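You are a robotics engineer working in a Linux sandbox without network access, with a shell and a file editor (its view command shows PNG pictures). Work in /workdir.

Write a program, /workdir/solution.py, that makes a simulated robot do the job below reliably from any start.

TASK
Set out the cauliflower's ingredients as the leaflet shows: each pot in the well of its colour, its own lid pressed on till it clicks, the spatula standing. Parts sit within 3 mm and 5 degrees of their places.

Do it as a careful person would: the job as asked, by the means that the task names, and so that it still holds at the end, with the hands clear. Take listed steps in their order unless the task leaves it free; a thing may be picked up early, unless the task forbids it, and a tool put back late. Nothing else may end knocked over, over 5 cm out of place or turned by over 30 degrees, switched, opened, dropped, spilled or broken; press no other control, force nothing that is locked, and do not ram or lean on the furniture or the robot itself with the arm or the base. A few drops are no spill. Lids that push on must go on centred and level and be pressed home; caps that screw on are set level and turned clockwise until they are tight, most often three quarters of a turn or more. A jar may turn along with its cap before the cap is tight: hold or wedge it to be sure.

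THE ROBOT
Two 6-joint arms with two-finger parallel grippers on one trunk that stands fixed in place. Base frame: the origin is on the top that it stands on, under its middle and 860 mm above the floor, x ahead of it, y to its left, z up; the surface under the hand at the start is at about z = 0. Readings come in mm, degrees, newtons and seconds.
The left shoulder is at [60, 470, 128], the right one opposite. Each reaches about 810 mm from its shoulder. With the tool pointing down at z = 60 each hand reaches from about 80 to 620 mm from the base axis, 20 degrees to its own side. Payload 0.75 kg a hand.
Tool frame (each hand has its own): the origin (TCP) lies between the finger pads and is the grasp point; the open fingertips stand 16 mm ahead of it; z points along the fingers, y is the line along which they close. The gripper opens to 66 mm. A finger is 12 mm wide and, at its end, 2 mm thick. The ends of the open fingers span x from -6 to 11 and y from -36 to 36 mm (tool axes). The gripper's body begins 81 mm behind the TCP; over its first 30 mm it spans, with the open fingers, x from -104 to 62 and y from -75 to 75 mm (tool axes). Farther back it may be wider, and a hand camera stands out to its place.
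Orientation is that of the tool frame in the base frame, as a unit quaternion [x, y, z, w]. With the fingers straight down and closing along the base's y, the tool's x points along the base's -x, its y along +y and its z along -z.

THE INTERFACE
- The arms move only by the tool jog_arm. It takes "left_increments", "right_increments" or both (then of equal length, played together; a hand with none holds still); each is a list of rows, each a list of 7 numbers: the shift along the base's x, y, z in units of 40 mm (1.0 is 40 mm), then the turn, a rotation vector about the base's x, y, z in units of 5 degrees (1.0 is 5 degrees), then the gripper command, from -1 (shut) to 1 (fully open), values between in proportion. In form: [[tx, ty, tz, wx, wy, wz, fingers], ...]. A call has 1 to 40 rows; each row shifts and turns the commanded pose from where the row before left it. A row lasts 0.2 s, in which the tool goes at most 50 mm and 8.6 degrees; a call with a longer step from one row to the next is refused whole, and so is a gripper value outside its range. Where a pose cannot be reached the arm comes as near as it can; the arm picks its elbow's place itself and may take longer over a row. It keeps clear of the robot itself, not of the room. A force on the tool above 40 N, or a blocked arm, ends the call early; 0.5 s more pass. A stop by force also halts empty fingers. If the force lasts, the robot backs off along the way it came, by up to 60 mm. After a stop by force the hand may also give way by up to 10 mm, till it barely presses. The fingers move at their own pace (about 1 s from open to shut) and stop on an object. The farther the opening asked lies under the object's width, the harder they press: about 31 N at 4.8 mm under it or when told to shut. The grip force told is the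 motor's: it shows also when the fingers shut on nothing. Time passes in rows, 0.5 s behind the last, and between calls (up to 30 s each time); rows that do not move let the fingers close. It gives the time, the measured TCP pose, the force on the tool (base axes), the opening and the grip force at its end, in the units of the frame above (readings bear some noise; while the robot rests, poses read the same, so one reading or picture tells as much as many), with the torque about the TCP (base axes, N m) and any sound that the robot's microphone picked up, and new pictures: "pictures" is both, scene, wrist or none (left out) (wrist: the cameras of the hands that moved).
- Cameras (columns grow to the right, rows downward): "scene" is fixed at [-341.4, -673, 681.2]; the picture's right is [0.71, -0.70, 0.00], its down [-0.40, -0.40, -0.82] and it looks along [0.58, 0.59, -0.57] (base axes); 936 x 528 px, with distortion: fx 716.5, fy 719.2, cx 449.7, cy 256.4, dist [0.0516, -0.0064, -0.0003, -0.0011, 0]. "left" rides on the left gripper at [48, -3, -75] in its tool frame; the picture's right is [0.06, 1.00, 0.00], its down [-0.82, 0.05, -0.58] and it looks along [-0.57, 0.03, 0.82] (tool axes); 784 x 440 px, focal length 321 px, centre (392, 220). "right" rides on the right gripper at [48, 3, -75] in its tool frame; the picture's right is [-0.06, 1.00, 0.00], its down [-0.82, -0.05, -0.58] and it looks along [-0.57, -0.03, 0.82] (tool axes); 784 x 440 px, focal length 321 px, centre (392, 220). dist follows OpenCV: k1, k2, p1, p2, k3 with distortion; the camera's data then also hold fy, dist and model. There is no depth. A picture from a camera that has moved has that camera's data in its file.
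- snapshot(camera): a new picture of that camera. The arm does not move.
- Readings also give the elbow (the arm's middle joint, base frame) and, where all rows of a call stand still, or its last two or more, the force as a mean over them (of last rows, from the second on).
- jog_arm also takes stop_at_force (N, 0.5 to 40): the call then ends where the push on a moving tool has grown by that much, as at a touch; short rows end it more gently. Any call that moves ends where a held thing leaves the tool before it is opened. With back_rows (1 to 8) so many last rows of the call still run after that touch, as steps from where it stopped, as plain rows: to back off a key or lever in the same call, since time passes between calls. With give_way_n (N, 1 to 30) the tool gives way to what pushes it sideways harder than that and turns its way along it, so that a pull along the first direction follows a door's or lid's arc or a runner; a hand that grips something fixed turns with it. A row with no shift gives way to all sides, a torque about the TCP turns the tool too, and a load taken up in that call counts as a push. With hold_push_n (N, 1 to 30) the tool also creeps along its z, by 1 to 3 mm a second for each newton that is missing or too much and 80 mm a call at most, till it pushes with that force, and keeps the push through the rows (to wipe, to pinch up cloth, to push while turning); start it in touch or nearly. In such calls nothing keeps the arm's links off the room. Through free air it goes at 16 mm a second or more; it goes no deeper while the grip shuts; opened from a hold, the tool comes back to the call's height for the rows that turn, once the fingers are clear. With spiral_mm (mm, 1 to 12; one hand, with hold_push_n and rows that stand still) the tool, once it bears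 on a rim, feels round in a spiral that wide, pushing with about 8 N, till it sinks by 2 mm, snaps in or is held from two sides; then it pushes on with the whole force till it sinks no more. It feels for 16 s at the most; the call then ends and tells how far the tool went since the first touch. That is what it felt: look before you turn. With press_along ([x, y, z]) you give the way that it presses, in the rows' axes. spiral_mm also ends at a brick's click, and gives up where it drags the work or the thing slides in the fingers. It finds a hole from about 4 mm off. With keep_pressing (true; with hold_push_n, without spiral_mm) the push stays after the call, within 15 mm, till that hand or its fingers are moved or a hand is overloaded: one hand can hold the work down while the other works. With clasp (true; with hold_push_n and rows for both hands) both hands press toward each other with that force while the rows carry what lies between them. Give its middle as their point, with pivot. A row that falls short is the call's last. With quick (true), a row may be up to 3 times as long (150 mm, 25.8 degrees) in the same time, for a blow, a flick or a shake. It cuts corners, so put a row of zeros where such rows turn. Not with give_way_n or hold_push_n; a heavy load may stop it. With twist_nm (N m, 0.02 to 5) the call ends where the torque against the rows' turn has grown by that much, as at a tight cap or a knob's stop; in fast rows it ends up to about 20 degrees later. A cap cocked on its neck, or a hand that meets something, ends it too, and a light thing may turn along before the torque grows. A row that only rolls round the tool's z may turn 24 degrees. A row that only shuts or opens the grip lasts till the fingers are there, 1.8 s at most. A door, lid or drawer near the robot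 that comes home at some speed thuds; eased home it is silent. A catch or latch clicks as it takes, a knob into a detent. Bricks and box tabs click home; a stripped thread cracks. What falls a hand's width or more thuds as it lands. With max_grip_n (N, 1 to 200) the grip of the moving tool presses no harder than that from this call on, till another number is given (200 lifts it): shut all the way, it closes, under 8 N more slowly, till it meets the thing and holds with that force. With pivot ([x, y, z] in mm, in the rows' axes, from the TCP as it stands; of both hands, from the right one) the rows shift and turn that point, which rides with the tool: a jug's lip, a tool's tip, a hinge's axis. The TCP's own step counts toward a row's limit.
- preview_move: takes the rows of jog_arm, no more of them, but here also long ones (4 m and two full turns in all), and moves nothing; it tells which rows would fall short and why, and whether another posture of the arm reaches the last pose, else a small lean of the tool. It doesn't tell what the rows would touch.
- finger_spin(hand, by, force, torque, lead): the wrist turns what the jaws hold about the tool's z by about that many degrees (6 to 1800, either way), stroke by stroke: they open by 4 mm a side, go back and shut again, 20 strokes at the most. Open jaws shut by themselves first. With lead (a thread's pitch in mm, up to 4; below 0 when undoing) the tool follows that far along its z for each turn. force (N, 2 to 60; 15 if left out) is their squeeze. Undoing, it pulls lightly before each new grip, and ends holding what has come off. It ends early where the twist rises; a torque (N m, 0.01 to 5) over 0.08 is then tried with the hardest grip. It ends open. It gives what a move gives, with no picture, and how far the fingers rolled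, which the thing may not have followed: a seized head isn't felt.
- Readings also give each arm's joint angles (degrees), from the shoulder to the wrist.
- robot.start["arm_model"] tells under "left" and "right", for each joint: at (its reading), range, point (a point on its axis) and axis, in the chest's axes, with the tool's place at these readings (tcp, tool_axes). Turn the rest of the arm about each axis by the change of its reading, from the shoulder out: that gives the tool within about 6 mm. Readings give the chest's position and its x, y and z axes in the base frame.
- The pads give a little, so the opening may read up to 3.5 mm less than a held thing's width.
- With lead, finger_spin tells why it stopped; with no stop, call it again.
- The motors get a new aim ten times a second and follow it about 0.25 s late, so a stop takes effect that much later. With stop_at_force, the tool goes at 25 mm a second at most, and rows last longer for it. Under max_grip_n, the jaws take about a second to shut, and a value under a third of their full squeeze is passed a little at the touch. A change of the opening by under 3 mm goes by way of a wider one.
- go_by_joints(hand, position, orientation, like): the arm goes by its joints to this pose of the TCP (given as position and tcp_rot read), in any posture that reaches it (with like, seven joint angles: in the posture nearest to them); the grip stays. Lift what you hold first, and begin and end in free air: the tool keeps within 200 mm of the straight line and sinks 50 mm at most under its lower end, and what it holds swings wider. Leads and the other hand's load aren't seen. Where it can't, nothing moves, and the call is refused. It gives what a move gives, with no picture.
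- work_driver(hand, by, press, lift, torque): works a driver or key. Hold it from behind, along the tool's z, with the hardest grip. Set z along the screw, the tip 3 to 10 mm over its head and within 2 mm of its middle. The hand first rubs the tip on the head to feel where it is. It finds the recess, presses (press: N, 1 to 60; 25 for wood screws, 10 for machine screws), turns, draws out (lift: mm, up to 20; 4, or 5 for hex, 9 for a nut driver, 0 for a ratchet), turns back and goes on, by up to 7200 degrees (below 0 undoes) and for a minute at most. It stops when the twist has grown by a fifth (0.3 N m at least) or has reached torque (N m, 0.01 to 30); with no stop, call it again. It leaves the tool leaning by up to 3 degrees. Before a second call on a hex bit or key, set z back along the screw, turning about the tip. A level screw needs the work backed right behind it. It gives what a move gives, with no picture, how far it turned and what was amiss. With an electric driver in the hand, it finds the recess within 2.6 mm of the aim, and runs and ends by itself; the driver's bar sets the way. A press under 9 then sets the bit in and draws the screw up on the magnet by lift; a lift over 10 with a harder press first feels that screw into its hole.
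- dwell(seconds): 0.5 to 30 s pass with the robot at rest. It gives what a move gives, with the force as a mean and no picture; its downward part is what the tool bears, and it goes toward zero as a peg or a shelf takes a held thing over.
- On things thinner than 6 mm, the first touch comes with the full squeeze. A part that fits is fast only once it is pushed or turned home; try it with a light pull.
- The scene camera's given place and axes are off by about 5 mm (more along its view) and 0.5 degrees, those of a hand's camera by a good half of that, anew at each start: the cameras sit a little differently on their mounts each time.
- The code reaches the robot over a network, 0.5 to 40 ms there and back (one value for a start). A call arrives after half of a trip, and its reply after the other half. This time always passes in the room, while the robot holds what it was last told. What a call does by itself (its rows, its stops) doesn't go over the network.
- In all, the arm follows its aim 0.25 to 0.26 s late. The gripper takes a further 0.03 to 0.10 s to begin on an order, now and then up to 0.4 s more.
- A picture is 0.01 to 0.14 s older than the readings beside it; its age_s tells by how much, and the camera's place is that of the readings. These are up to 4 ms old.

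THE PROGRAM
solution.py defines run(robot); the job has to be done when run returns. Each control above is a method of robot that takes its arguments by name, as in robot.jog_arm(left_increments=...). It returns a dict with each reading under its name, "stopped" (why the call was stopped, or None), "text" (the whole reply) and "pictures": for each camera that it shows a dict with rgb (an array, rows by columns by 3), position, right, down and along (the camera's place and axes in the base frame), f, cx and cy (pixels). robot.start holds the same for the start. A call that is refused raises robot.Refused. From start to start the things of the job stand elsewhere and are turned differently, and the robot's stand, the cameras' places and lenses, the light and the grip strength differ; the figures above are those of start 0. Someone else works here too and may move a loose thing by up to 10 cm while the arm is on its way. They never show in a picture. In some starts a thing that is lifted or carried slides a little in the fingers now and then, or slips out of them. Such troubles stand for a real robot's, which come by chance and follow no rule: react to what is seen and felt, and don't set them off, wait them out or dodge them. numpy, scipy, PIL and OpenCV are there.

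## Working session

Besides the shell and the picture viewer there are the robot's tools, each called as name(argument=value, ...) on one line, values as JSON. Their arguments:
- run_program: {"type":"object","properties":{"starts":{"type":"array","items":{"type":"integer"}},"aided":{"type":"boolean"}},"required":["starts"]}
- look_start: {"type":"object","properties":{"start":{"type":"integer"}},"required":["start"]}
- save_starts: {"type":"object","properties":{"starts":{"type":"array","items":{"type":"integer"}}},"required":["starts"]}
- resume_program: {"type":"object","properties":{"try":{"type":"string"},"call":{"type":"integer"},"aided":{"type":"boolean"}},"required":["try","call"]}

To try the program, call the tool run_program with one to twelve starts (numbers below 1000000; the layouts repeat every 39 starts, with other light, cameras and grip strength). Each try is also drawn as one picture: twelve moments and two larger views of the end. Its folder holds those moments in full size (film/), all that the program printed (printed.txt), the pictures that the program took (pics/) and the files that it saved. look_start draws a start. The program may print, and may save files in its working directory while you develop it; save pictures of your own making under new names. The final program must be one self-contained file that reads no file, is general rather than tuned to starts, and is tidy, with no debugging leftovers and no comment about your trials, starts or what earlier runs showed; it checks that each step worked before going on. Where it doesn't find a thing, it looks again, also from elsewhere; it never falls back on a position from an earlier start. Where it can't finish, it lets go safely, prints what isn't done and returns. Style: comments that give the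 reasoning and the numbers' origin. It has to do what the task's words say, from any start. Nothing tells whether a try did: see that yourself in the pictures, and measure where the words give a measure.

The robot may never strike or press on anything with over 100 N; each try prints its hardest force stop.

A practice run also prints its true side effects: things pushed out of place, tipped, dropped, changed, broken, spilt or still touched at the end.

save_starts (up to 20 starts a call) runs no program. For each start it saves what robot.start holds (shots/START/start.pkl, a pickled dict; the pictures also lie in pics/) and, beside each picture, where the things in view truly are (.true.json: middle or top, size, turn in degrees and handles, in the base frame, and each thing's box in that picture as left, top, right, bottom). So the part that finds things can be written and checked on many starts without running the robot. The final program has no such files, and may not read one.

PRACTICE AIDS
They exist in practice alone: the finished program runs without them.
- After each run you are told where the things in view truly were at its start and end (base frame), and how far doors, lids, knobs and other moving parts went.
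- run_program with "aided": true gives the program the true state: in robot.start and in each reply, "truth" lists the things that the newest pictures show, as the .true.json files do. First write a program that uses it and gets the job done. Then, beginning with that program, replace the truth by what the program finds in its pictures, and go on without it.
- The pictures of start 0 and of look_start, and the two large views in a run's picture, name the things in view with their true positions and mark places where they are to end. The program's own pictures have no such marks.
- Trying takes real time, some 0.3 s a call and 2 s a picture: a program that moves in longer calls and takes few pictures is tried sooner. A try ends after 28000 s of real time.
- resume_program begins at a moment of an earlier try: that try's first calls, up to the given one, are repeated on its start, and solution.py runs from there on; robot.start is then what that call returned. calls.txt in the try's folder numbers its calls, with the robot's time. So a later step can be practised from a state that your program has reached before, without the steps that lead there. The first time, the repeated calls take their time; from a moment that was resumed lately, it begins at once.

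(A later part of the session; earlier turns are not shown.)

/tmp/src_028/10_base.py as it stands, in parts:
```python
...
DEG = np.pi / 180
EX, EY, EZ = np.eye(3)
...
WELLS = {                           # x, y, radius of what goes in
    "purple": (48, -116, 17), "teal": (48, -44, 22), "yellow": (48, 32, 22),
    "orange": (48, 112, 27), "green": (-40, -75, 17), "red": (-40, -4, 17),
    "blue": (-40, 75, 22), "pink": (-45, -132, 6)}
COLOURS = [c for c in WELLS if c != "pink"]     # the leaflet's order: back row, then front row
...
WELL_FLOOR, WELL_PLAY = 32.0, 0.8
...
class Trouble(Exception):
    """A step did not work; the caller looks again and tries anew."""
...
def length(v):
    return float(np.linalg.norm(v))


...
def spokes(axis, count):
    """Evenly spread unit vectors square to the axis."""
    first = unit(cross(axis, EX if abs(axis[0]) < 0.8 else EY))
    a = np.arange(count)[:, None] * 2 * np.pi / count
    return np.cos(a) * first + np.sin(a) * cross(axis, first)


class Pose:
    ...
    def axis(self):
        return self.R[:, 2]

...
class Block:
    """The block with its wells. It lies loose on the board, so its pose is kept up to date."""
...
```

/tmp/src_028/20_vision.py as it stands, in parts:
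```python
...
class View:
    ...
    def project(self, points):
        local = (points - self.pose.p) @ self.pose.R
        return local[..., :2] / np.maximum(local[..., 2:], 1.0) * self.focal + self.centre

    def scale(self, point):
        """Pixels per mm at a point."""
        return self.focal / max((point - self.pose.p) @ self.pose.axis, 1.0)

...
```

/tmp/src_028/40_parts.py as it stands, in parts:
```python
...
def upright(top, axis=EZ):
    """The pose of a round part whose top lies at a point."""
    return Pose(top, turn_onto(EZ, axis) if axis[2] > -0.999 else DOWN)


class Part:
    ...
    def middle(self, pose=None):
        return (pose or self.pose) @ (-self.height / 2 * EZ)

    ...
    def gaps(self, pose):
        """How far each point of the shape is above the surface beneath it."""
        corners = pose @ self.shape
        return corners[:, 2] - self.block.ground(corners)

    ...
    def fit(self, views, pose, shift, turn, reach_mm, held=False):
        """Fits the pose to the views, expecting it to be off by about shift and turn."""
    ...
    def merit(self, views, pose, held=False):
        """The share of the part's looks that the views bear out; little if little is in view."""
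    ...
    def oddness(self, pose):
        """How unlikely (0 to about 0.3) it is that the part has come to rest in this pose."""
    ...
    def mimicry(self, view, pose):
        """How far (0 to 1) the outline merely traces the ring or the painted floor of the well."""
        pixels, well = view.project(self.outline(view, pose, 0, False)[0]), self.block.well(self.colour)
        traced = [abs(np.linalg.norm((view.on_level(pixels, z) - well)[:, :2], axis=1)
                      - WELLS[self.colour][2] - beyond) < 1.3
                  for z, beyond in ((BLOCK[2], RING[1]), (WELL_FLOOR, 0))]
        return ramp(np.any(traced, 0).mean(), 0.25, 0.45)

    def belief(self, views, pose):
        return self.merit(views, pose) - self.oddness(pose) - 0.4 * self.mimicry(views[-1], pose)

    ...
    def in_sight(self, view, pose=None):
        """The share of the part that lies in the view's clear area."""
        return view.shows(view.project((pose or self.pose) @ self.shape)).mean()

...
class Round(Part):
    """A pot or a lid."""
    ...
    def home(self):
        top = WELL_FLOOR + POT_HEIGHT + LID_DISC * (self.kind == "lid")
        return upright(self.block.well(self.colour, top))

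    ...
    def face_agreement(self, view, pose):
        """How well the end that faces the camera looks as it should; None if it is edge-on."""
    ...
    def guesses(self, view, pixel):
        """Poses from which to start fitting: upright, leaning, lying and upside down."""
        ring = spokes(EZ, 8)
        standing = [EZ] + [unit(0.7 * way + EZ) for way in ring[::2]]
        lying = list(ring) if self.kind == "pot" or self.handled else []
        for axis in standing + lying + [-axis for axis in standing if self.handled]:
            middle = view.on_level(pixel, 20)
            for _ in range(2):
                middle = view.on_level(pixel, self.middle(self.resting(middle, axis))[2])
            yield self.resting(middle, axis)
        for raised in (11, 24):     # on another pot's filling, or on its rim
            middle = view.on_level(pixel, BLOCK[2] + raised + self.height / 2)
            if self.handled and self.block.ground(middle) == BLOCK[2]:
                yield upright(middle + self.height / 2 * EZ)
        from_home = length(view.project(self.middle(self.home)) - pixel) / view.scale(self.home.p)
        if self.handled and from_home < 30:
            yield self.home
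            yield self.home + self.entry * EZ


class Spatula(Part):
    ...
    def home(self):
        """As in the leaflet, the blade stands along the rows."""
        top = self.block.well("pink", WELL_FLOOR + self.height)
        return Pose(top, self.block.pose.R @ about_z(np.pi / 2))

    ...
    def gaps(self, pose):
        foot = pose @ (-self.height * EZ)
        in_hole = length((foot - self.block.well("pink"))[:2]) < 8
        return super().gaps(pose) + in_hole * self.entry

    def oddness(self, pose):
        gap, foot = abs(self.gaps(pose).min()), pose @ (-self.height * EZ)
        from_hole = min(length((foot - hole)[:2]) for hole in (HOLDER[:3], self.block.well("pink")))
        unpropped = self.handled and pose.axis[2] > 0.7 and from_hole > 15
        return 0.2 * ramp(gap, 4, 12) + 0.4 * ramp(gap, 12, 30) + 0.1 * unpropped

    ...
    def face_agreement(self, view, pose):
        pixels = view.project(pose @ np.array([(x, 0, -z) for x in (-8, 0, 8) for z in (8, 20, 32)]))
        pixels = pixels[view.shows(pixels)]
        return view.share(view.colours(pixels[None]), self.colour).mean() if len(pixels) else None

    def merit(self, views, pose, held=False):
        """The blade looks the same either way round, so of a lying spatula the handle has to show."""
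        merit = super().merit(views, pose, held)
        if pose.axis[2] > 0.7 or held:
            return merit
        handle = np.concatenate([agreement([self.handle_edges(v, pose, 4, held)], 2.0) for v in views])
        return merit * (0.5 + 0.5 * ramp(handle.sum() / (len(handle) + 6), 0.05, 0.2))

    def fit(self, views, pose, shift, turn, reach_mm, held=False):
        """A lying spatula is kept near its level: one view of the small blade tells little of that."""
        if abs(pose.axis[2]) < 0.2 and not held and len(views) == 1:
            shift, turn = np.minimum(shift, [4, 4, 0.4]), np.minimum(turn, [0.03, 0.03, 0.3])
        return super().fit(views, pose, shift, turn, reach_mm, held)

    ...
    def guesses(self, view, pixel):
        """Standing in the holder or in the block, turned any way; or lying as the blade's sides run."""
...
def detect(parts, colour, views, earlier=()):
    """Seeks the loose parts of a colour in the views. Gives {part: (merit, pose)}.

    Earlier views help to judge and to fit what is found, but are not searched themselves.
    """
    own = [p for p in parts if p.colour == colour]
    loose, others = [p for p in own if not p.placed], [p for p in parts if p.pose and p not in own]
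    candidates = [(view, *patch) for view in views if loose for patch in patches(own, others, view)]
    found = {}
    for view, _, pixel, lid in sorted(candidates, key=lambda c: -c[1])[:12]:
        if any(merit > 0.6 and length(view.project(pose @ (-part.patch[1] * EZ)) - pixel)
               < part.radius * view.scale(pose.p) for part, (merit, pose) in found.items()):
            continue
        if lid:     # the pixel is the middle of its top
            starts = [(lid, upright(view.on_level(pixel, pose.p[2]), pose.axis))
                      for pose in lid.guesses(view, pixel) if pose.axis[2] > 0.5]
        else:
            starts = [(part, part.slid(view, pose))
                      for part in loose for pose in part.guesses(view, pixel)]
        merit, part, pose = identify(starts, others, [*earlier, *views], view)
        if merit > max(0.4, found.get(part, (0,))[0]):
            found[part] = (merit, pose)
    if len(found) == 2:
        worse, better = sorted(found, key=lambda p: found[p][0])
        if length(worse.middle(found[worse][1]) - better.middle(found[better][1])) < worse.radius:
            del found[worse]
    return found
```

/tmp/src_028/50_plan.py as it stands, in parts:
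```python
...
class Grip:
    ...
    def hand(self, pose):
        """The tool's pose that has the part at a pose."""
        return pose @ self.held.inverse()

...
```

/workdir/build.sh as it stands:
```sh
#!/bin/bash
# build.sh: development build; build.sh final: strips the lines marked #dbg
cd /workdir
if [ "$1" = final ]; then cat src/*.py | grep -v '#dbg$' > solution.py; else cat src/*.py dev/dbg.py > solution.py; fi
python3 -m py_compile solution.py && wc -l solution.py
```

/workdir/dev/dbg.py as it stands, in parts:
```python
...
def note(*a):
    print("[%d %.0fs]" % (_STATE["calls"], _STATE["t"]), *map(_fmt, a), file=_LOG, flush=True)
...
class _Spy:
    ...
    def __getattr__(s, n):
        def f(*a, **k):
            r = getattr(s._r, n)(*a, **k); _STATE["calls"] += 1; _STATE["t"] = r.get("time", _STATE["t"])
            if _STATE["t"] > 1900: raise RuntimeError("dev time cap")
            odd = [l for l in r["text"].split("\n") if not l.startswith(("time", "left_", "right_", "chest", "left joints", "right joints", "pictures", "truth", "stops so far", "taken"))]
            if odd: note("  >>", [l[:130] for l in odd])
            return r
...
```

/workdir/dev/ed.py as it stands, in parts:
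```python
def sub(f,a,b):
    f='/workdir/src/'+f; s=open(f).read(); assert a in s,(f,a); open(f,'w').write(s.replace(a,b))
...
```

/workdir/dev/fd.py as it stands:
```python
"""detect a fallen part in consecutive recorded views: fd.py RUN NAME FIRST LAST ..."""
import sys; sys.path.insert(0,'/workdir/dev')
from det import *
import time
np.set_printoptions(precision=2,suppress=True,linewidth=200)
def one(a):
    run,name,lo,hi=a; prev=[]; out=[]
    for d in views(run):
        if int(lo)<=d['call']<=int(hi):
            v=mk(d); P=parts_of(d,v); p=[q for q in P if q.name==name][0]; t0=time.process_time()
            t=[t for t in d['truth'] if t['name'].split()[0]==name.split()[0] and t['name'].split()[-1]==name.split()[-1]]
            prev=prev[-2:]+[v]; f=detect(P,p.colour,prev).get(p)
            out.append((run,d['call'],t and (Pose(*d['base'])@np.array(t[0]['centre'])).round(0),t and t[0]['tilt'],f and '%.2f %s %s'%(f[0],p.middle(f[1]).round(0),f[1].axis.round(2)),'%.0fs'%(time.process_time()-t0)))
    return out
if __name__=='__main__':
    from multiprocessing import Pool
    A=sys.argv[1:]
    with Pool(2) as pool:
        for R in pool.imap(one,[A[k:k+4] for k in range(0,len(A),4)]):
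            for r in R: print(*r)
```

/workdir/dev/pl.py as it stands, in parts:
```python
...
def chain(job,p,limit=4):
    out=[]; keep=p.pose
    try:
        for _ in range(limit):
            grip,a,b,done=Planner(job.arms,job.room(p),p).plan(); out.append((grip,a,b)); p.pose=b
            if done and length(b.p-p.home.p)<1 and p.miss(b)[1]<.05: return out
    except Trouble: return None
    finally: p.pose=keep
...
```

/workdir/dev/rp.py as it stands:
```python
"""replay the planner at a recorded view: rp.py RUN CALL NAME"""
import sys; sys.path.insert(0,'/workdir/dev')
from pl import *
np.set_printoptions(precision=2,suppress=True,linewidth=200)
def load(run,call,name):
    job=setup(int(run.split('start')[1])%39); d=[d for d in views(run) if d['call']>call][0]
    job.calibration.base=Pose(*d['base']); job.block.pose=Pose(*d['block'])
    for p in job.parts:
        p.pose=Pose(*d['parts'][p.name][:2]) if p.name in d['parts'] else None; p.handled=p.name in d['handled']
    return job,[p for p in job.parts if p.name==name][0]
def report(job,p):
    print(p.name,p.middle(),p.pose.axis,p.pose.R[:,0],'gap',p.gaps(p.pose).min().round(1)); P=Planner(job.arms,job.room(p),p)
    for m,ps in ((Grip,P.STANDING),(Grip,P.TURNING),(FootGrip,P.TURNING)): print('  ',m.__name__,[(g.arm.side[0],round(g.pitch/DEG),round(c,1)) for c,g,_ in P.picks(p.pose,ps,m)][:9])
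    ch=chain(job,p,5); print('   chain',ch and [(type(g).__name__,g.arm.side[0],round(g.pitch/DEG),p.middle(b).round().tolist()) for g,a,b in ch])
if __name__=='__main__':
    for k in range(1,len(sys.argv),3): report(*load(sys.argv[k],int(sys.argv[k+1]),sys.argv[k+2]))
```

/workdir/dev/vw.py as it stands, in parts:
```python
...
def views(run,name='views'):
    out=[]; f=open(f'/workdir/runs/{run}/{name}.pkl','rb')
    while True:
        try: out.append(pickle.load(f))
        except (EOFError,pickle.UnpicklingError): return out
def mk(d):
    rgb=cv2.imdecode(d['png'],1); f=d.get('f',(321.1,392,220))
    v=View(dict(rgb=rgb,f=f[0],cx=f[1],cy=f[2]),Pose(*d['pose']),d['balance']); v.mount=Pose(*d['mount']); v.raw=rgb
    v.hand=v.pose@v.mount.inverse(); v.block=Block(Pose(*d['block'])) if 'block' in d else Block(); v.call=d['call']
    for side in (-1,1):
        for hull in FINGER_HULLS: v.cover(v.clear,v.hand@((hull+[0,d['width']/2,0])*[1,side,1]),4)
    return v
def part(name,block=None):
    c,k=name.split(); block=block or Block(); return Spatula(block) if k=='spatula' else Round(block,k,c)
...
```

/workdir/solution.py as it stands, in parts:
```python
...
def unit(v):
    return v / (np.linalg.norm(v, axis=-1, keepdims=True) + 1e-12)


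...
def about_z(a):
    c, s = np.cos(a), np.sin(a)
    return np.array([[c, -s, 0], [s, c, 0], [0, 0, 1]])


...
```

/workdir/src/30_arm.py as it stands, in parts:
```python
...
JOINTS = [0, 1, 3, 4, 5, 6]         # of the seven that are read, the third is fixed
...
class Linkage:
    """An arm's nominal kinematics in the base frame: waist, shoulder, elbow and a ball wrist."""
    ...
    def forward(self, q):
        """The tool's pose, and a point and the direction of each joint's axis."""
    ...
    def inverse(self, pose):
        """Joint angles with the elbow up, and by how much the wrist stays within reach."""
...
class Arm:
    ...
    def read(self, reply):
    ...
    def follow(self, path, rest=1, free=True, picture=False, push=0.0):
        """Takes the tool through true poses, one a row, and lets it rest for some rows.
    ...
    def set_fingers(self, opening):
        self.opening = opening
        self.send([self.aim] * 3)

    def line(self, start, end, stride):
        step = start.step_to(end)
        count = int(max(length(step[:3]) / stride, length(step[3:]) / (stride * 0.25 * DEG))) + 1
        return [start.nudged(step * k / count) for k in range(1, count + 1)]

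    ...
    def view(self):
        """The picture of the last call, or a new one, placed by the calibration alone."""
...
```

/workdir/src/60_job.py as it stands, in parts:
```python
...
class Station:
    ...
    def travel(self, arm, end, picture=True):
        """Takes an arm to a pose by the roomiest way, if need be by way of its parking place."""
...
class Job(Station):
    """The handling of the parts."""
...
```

```bash
cd /workdir && cat dev/det.py | head -30; cat > /tmp/w.py <<'E'
import sys; sys.path.insert(0,'/workdir/dev')
from det import *
np.set_printoptions(precision=2,suppress=True,linewidth=200)
D={d['call']:d for d in views('028_start98') if d['call'] in (97,98,101,102,107,109,113,114,131,132,139,140,153,154,155)}
V={c:mk(d) for c,d in D.items()}
p=Round(Block(),'pot','yellow'); p.handled=True
mid=np.array([41.3,26.7,60.]); near=[V[c] for c in (113,114,139,140,154)]
best=[]
for a in np.arange(180,270,10)*DEG:
    ax=np.array([np.cos(a)*np.sin(52*DEG),np.sin(a)*np.sin(52*DEG),np.cos(52*DEG)])
    q=p.fit(near,upright(mid+20*ax,ax),1,.05,2); best.append((p.merit(near,q),q))
m,q=max(best,key=lambda t:t[0]); print(m,p.middle(q),q.axis,np.degrees(np.arccos(q.axis[2])),'gaps',p.gaps(q).min(),'odd',p.oddness(q))
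for c,v in V.items():
    r=p.fit([v],q,2,.1,2); print(c,'%.2f'%p.in_sight(v,q),'scale %.1f'%v.scale(q.p),'merit %.2f mim %.2f face %s'%(p.merit([v],q),p.mimicry(v,q),p.face_agreement(v,q)),'refit %.2f'%p.belief([v],r),p.middle(r),r.axis)
pickle.dump((q.p,q.R),open('/tmp/w.pkl','wb'))
E
python3 /tmp/w.py
```

```text
import sys; sys.path.insert(0,'/workdir/dev')
from vw import *
def parts_of(d,v):
    P=[Round(v.block,k,c) for k in ('pot','lid') for c in COLOURS]+[Spatula(v.block)]
    for p in P:
        p.handled=p.name in d['handled']
        if p.name in d['parts']: a,b,p.placed=d['parts'][p.name]; p.pose=Pose(a,b)
    return P
def test(run,name,lo,hi):
    for d in views(run):
        if lo<=d['call']<=hi:
            v=mk(d); P=parts_of(d,v); p=[q for q in P if q.name==name][0]
            t=[t for t in d['truth'] if t['name'].split()[0]==name.split()[0] and t['name'].split()[-1]==name.split()[-1]]
            mid=t and (Pose(*d['base'])@np.array(t[0]['centre'])).round(0)
            f=detect(P,p.colour,[v]).get(p)
            print(run,d['call'],mid,t and (t[0]['tilt'],t[0]['yaw']),f and (round(f[0],2),p.middle(f[1]).round(0),f[1].axis.round(2),f[1].R[:,0].round(2) if p.kind=='spatula' else ''))
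if __name__=='__main__':
    test('022_start12','purple lid',179,190); test('022_start0','purple lid',194,203)
0.33801375177010234 [44.64 29.1  60.38] [-0.55 -0.65  0.52] 58.47413006152681 gaps -16.787778058470266 odd 0.0
97 1.00 scale 1.4 merit 0.36 mim 0.00 face None refit 0.60 [45.38 29.97 60.08] [-0.52 -0.58  0.62]
98 1.00 scale 1.3 merit 0.35 mim 0.00 face None refit 0.57 [45.3  29.84 60.48] [-0.53 -0.6   0.6 ]
101 0.03 scale 0.9 merit 0.00 mim 0.00 face None refit 0.00 [44.64 29.1  60.38] [-0.55 -0.65  0.52]
102 0.00 scale 1.0 merit 0.00 mim 0.00 face None refit 0.00 [44.64 29.1  60.38] [-0.55 -0.65  0.52]
107 1.00 scale 1.3 merit 0.28 mim 0.00 face 0.8 refit 0.55 [45.44 29.5  60.64] [-0.52 -0.58  0.62]
109 1.00 scale 0.8 merit 0.30 mim 0.00 face 0.8 refit 0.53 [45.41 28.5  61.09] [-0.5  -0.6   0.62]
113 1.00 scale 1.9 merit 0.37 mim 0.00 face None refit 0.40 [44.7  30.04 61.66] [-0.54 -0.64  0.55]
114 1.00 scale 1.9 merit 0.29 mim 0.00 face 0.8 refit 0.65 [45.26 29.9  60.44] [-0.52 -0.59  0.62]
131 1.00 scale 1.9 merit 0.27 mim 0.17 face None refit 0.64 [45.54 29.84 60.59] [-0.52 -0.59  0.62]
132 1.00 scale 1.9 merit 0.31 mim 0.00 face None refit 0.67 [45.35 30.06 60.33] [-0.52 -0.58  0.62]
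139 1.00 scale 1.7 merit 0.43 mim 0.00 face None refit 0.47 [46.88 32.07 66.48] [-0.56 -0.64  0.52]
140 1.00 scale 1.9 merit 0.32 mim 0.00 face None refit 0.47 [45.07 30.15 60.97] [-0.53 -0.61  0.59]
153 1.00 scale 1.9 merit 0.31 mim 0.00 face None refit 0.46 [45.03 30.16 60.99] [-0.52 -0.61  0.59]
154 1.00 scale 1.9 merit 0.23 mim 0.00 face None refit 0.60 [45.12 30.08 60.24] [-0.52 -0.58  0.62]
155 1.00 scale 1.7 merit 0.32 mim 0.00 face None refit 0.33 [45.64 31.65 66.76] [-0.56 -0.69  0.47]
```

```bash
cd /workdir && python3 - <<'E'
import sys; sys.path.insert(0,'dev')
from ed import sub
sub('40_parts.py','''        from_home = length(view.project(self.middle(self.home)) - pixel) / view.scale(self.home.p)
        if self.handled and from_home < 30:
            yield self.home
            yield self.home + self.entry * EZ
''','''
    def lodged(self, view, pixel):
        """Poses in a well at a pixel, where the ring's paint may blur the outline: in or on its own,
        or wedged aslant with the foot's edge on the floor and the wall on the rim."""
        for colour, (_, _, radius) in WELLS.items():
            well = self.block.well(colour, WELL_FLOOR)
            if not self.handled or length(view.project(well + 28 * EZ) - pixel) > 30 * view.scale(well):
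                continue
            if colour == self.colour:
                yield from (self.home, self.home + self.entry * EZ)
            if self.kind == "pot" and radius >= self.radius:
                for tilt, way in product((28 * DEG, 52 * DEG), spokes(EZ, 16)):
                    axis = np.cos(tilt) * EZ + np.sin(tilt) * way
                    rise = self.height / 2 * np.cos(tilt) + (self.radius - self.chamfer) * np.sin(tilt)
                    middle = well + rise * EZ + (3 + radius - self.radius) * way
                    yield upright(middle + self.height / 2 * axis, axis)
''')
sub('40_parts.py','''                      for part in loose for pose in part.guesses(view, pixel)]
        merit''','''                      for part in loose for pose in part.guesses(view, pixel)]
        starts += [(p, pose) for p in loose if p.kind != "spatula" for pose in p.lodged(view, pixel)]
        merit''')
E
sed -n '/def guesses(self, view, pixel):/,/^class Spatula/p' src/40_parts.py | head -40
time python3 dev/fd.py 028_start98 "yellow pot" 97 114 028_start98 "yellow pot" 131 140 2>&1 | cut -c1-140
python3 - <<'E'
import sys,os; sys.path.insert(0,'/workdir/dev')
from vw import *
for k in range(39):
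    S=pickle.load(open(f'/workdir/shots/{k}/start.pkl','rb'))
    for s in('left','right'):
        L=Linkage(S,s); q=np.array(S[s+'_joint angles'])[JOINTS]*DEG
        if abs(L.inverse(L.forward(q)[0])[0]-q).max()>.01: print(k,s,S[s+'_joint angles'],S[s+'_position'])
E
```

```text
    def guesses(self, view, pixel):
        """Poses from which to start fitting: upright, leaning, lying and upside down."""
        ring = spokes(EZ, 8)
        standing = [EZ] + [unit(0.7 * way + EZ) for way in ring[::2]]
        lying = list(ring) if self.kind == "pot" or self.handled else []
        for axis in standing + lying + [-axis for axis in standing if self.handled]:
            middle = view.on_level(pixel, 20)
            for _ in range(2):
                middle = view.on_level(pixel, self.middle(self.resting(middle, axis))[2])
            yield self.resting(middle, axis)
        for raised in (11, 24):     # on another pot's filling, or on its rim
            middle = view.on_level(pixel, BLOCK[2] + raised + self.height / 2)
            if self.handled and self.block.ground(middle) == BLOCK[2]:
                yield upright(middle + self.height / 2 * EZ)

    def lodged(self, view, pixel):
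        """Poses in a well at a pixel, where the ring's paint may blur the outline: in or on its own,
        or wedged aslant with the foot's edge on the floor and the wall on the rim."""
        for colour, (_, _, radius) in WELLS.items():
            well = self.block.well(colour, WELL_FLOOR)
            if not self.handled or length(view.project(well + 28 * EZ) - pixel) > 30 * view.scale(well):
                continue
            if colour == self.colour:
                yield from (self.home, self.home + self.entry * EZ)
            if self.kind == "pot" and radius >= self.radius:
                for tilt, way in product((28 * DEG, 52 * DEG), spokes(EZ, 16)):
                    axis = np.cos(tilt) * EZ + np.sin(tilt) * way
                    rise = self.height / 2 * np.cos(tilt) + (self.radius - self.chamfer) * np.sin(tilt)
                    middle = well + rise * EZ + (3 + radius - self.radius) * way
                    yield upright(middle + self.height / 2 * axis, axis)


class Spatula(Part):
    def guesses(self, view, pixel):
        """Standing in the holder or in the block, turned any way; or lying as the blade's sides run."""
        for floor in (BOARD[2], WELL_FLOOR):
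            top = view.on_level(pixel, floor + self.height - BLADE[2] / 2) + BLADE[2] / 2 * EZ
            for turn in np.arange(4) * np.pi / 4:
                yield Pose(top, about_z(turn))
        pink = view.on_level(np.argwhere(view.paint(self.colour) * view.clear > 0.5)[:, ::-1], 20)
028_start98 97 [41. 27. 60.] 52 0.59 [45. 30. 61.] [-0.52 -0.58  0.62] 1s
028_start98 98 [41. 27. 60.] 52 0.63 [45. 30. 60.] [-0.52 -0.58  0.62] 2s
028_start98 99 [41. 27. 60.] 52 0.62 [45. 30. 60.] [-0.52 -0.58  0.62] 3s
028_start98 100 [41. 27. 60.] 52 0.63 [46. 30. 60.] [-0.53 -0.58  0.63] 2s
028_start98 101 [41. 27. 60.] 52 0.64 [45. 30. 60.] [-0.54 -0.56  0.63] 2s
028_start98 102 [41. 27. 60.] 52 0.67 [46. 29. 59.] [-0.54 -0.56  0.63] 1s
028_start98 103 [41. 27. 60.] 52 0.60 [45. 31. 61.] [-0.53 -0.58  0.62] 1s
028_start98 104 [41. 27. 60.] 52 0.60 [45. 31. 61.] [-0.53 -0.58  0.62] 1s
028_start98 105 [41. 27. 60.] 52 0.60 [45. 31. 61.] [-0.53 -0.58  0.62] 1s
028_start98 107 [41. 27. 60.] 52 0.55 [45. 29. 61.] [-0.52 -0.58  0.62] 1s
028_start98 108 [41. 27. 60.] 52 0.58 [46. 30. 60.] [-0.52 -0.58  0.62] 2s
028_start98 109 [41. 27. 60.] 52 0.55 [45. 29. 61.] [-0.52 -0.58  0.62] 5s
028_start98 110 [41. 27. 60.] 52 0.55 [46. 30. 60.] [-0.51 -0.59  0.63] 2s
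028_start98 111 [41. 27. 60.] 52 0.55 [45. 21. 65.] [-0.51 -0.48  0.71] 1s
028_start98 113 [41. 27. 60.] 52 0.62 [45. 30. 61.] [-0.52 -0.59  0.62] 1s
028_start98 114 [41. 27. 60.] 52 0.64 [45. 30. 60.] [-0.52 -0.59  0.62] 2s
028_start98 131 [41. 27. 60.] 52 0.63 [46. 30. 61.] [-0.52 -0.59  0.62] 1s
028_start98 132 [41. 27. 60.] 52 0.68 [45. 30. 60.] [-0.52 -0.58  0.62] 1s
028_start98 133 [41. 27. 60.] 52 0.66 [45. 30. 60.] [-0.52 -0.58  0.62] 2s
028_start98 134 [41. 27. 60.] 52 0.65 [45. 30. 60.] [-0.52 -0.58  0.62] 3s
028_start98 135 [41. 27. 60.] 52 0.61 [45. 30. 60.] [-0.52 -0.58  0.62] 3s
028_start98 136 [41. 27. 60.] 52 0.62 [45. 30. 60.] [-0.53 -0.57  0.63] 2s
028_start98 137 [41. 27. 60.] 52 0.63 [45. 30. 60.] [-0.54 -0.56  0.63] 2s
028_start98 138 [41. 27. 60.] 52 0.65 [46. 29. 60.] [-0.54 -0.56  0.63] 1s
028_start98 139 [41. 27. 60.] 52 0.64 [46. 30. 60.] [-0.55 -0.58  0.61] 1s
028_start98 140 [41. 27. 60.] 52 0.62 [46. 30. 60.] [-0.53 -0.58  0.62] 1s
1 right [63.9, 42.9, 0.0, 22.7, 0.1, 115.6, 63.3] [287.2, -5.6, 231.2]
28 right [64.0, 47.3, 0.0, 14.2, 0.1, 119.8, 63.5] [287.6, -2.5, 231.7]
29 right [55.9, 43.0, 0.0, 22.2, 0.1, 115.8, 55.4] [350.2, -41.7, 232.8]
30 right [62.5, 37.9, 0.0, 22.6, 0.1, 120.7, 62.0] [285.7, -37.1, 276.3]
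real	0m27.807s
user	0m45.589s
sys	0m0.504s
```

```bash
cd /workdir && cat > dev/drop5.py <<'E'

# development only: lets parts fall just above their wells, to exercise the recovery
_fit_in = Job.fit_in
def _late_drop(self, end):
    grip, arm, part = self.grip, self.grip.arm, self.grip.part
    if "drops" not in _STATE:
        rng = np.random.default_rng(int(abs(sum(arm.robot.start["left_position"]) * 1000 + arm.robot.start["right_force"][0] * 77777)))
        _STATE["rng"] = rng
        _STATE["drops"] = {COLOURS[k] + " pot" for k in rng.permutation(7)[:3]} | {COLOURS[k] + " lid" for k in rng.permutation(7)[:2]}
    if part.name in _STATE["drops"]:
        _STATE["drops"].discard(part.name)
        rng = _STATE["rng"]
        off = rng.uniform(3, 12) * spokes(EZ, 36)[rng.integers(36)] + (part.entry + rng.uniform(16, 34)) * EZ
        self.travel(arm, grip.hand(end + off), picture=False)
        arm.follow([grip.hand(end + off)], rest=1)
        arm.set_fingers(grip.opening)
        arm.follow(arm.line(arm.pose, arm.pose + 25 * EZ, 12), rest=0)
        arm.set_fingers(0.0); arm.set_fingers(0.0)
        note("DROPPED", part.name, off)
        raise Trouble("test drop of " + part.name)
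    return _fit_in(self, end)
Job.fit_in = _late_drop
E
sed -i 's/_STATE\["t"\] > 1900/_STATE["t"] > 1400/' dev/dbg.py
awk 'length>105 && !/#dbg$/' src/*.py
cat > /tmp/p.py <<'E'
import sys; sys.path.insert(0,'/workdir/dev')
print(open('/workdir/dev/hv.py').read()[:1800])
E
python3 /tmp/p.py
```

```text
"""replay locate + hover + planning for the lying spatula in recorded runs"""
import sys,os,re; sys.path.insert(0,'/workdir/dev')
from rp import *
from det import parts_of
def one(run):
    L=open(f'/workdir/runs/{run}/notes.txt').read().split('\n'); D=views(run); out=[]; seen=set()
    k0=next((i for i,l in enumerate(L) if 'DROPPED' in l),None)
    if k0 is None: return out
    loc=[]
    for l in L[k0:]:
        m=re.match(r'\[(\d+) \d+s\] (locate|hover|TROUBLE no way|plan) .*pink|\[(\d+) \d+s\] (locate|hover|plan) pink',l)
        if not m: continue
        c=int(m[1] or m[3]); kind=m[2] or m[4]
        if kind=='locate': loc.append(c); continue
        if len(out)>=4 or not loc: continue
        V=[mk([d for d in D if d['call']==x][-1]) for x in loc[-2:]]; d=[d for d in D if d['call']==loc[-1]][-1]
        P=parts_of(d,V[-1]); p=P[-1]; f=detect(P,'pink',V[-1:],V[:-1]).get(p)
        if not f: out.append((run,c,'not found')); continue
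        if f[1].axis[2]>.7: continue
        if kind=='hover':
            v=mk([d for d in D if d['call']==c][-1]); pose=p.settled(V+[v],p.fit(V+[v],f[1],3,.06,3))
            out.append((run,c,'hover %.2f'%p.merit([v],pose),(pose.p-f[1].p).round(1),p.middle(pose).round(1),pose.axis.round(2),'was',l.split()[5]))
        else:
            key=tuple((p.middle(f[1])/8).round())
            if key in seen: continue
            seen.add(key)
            job,q=load(run,loc[-1]-1,'pink spatula'); q.pose=f[1]; ch=chain(job,q,5)
            out.append((run,c,p.middle(f[1]).round(1),f[1].axis.round(2),'chain',ch and [(type(g).__name__,g.arm.side[0],round(g.pitch/DEG),q.middle(b).round().tolist()) for g,a,b in ch]))
    return out
if __name__=='__main__':
    from multiprocessing import Pool
    with Pool(2) as pool:
        for R in pool.imap(on
```

```bash
cd /workdir && cat > /tmp/p.py <<'E'
import sys; sys.path.insert(0,'/workdir/dev')
from rp import *
import time
np.set_printoptions(precision=2,suppress=True,linewidth=200)
job,q=load('028_start98',113,'yellow pot')
for turn in (0,90,180,270):
    ax=about_z(turn*DEG)@unit(np.array([-.52,-.58,.62])); mid=job.block.well('yellow',60.3)+3.4*unit(ax*[1,1,0])
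    q.pose=upright(mid+20*ax,ax); t=time.time(); ch=chain(job,q,5)
    print(turn,ch and [(type(g).__name__,g.arm.side[0],round(g.pitch/DEG),q.middle(b).round().tolist()) for g,a,b in ch],'%.0fs'%(time.time()-t))
E
python3 /tmp/p.py && ./build.sh && cat dev/drop5.py >> solution.py && python3 -m py_compile solution.py && rm -rf /tmp/src_029 && cp -r src /tmp/src_029
```

```text
0 [('Grip', 'l', 8, [48.0, 32.0, 52.0])] 0s
90 [('Grip', 'l', 24, [48.0, 32.0, 52.0])] 0s
180 [('Grip', 'l', 0, [48.0, 32.0, 52.0])] 0s
270 [('Grip', 'l', 24, [48.0, 32.0, 52.0])] 0s
2334 solution.py
```

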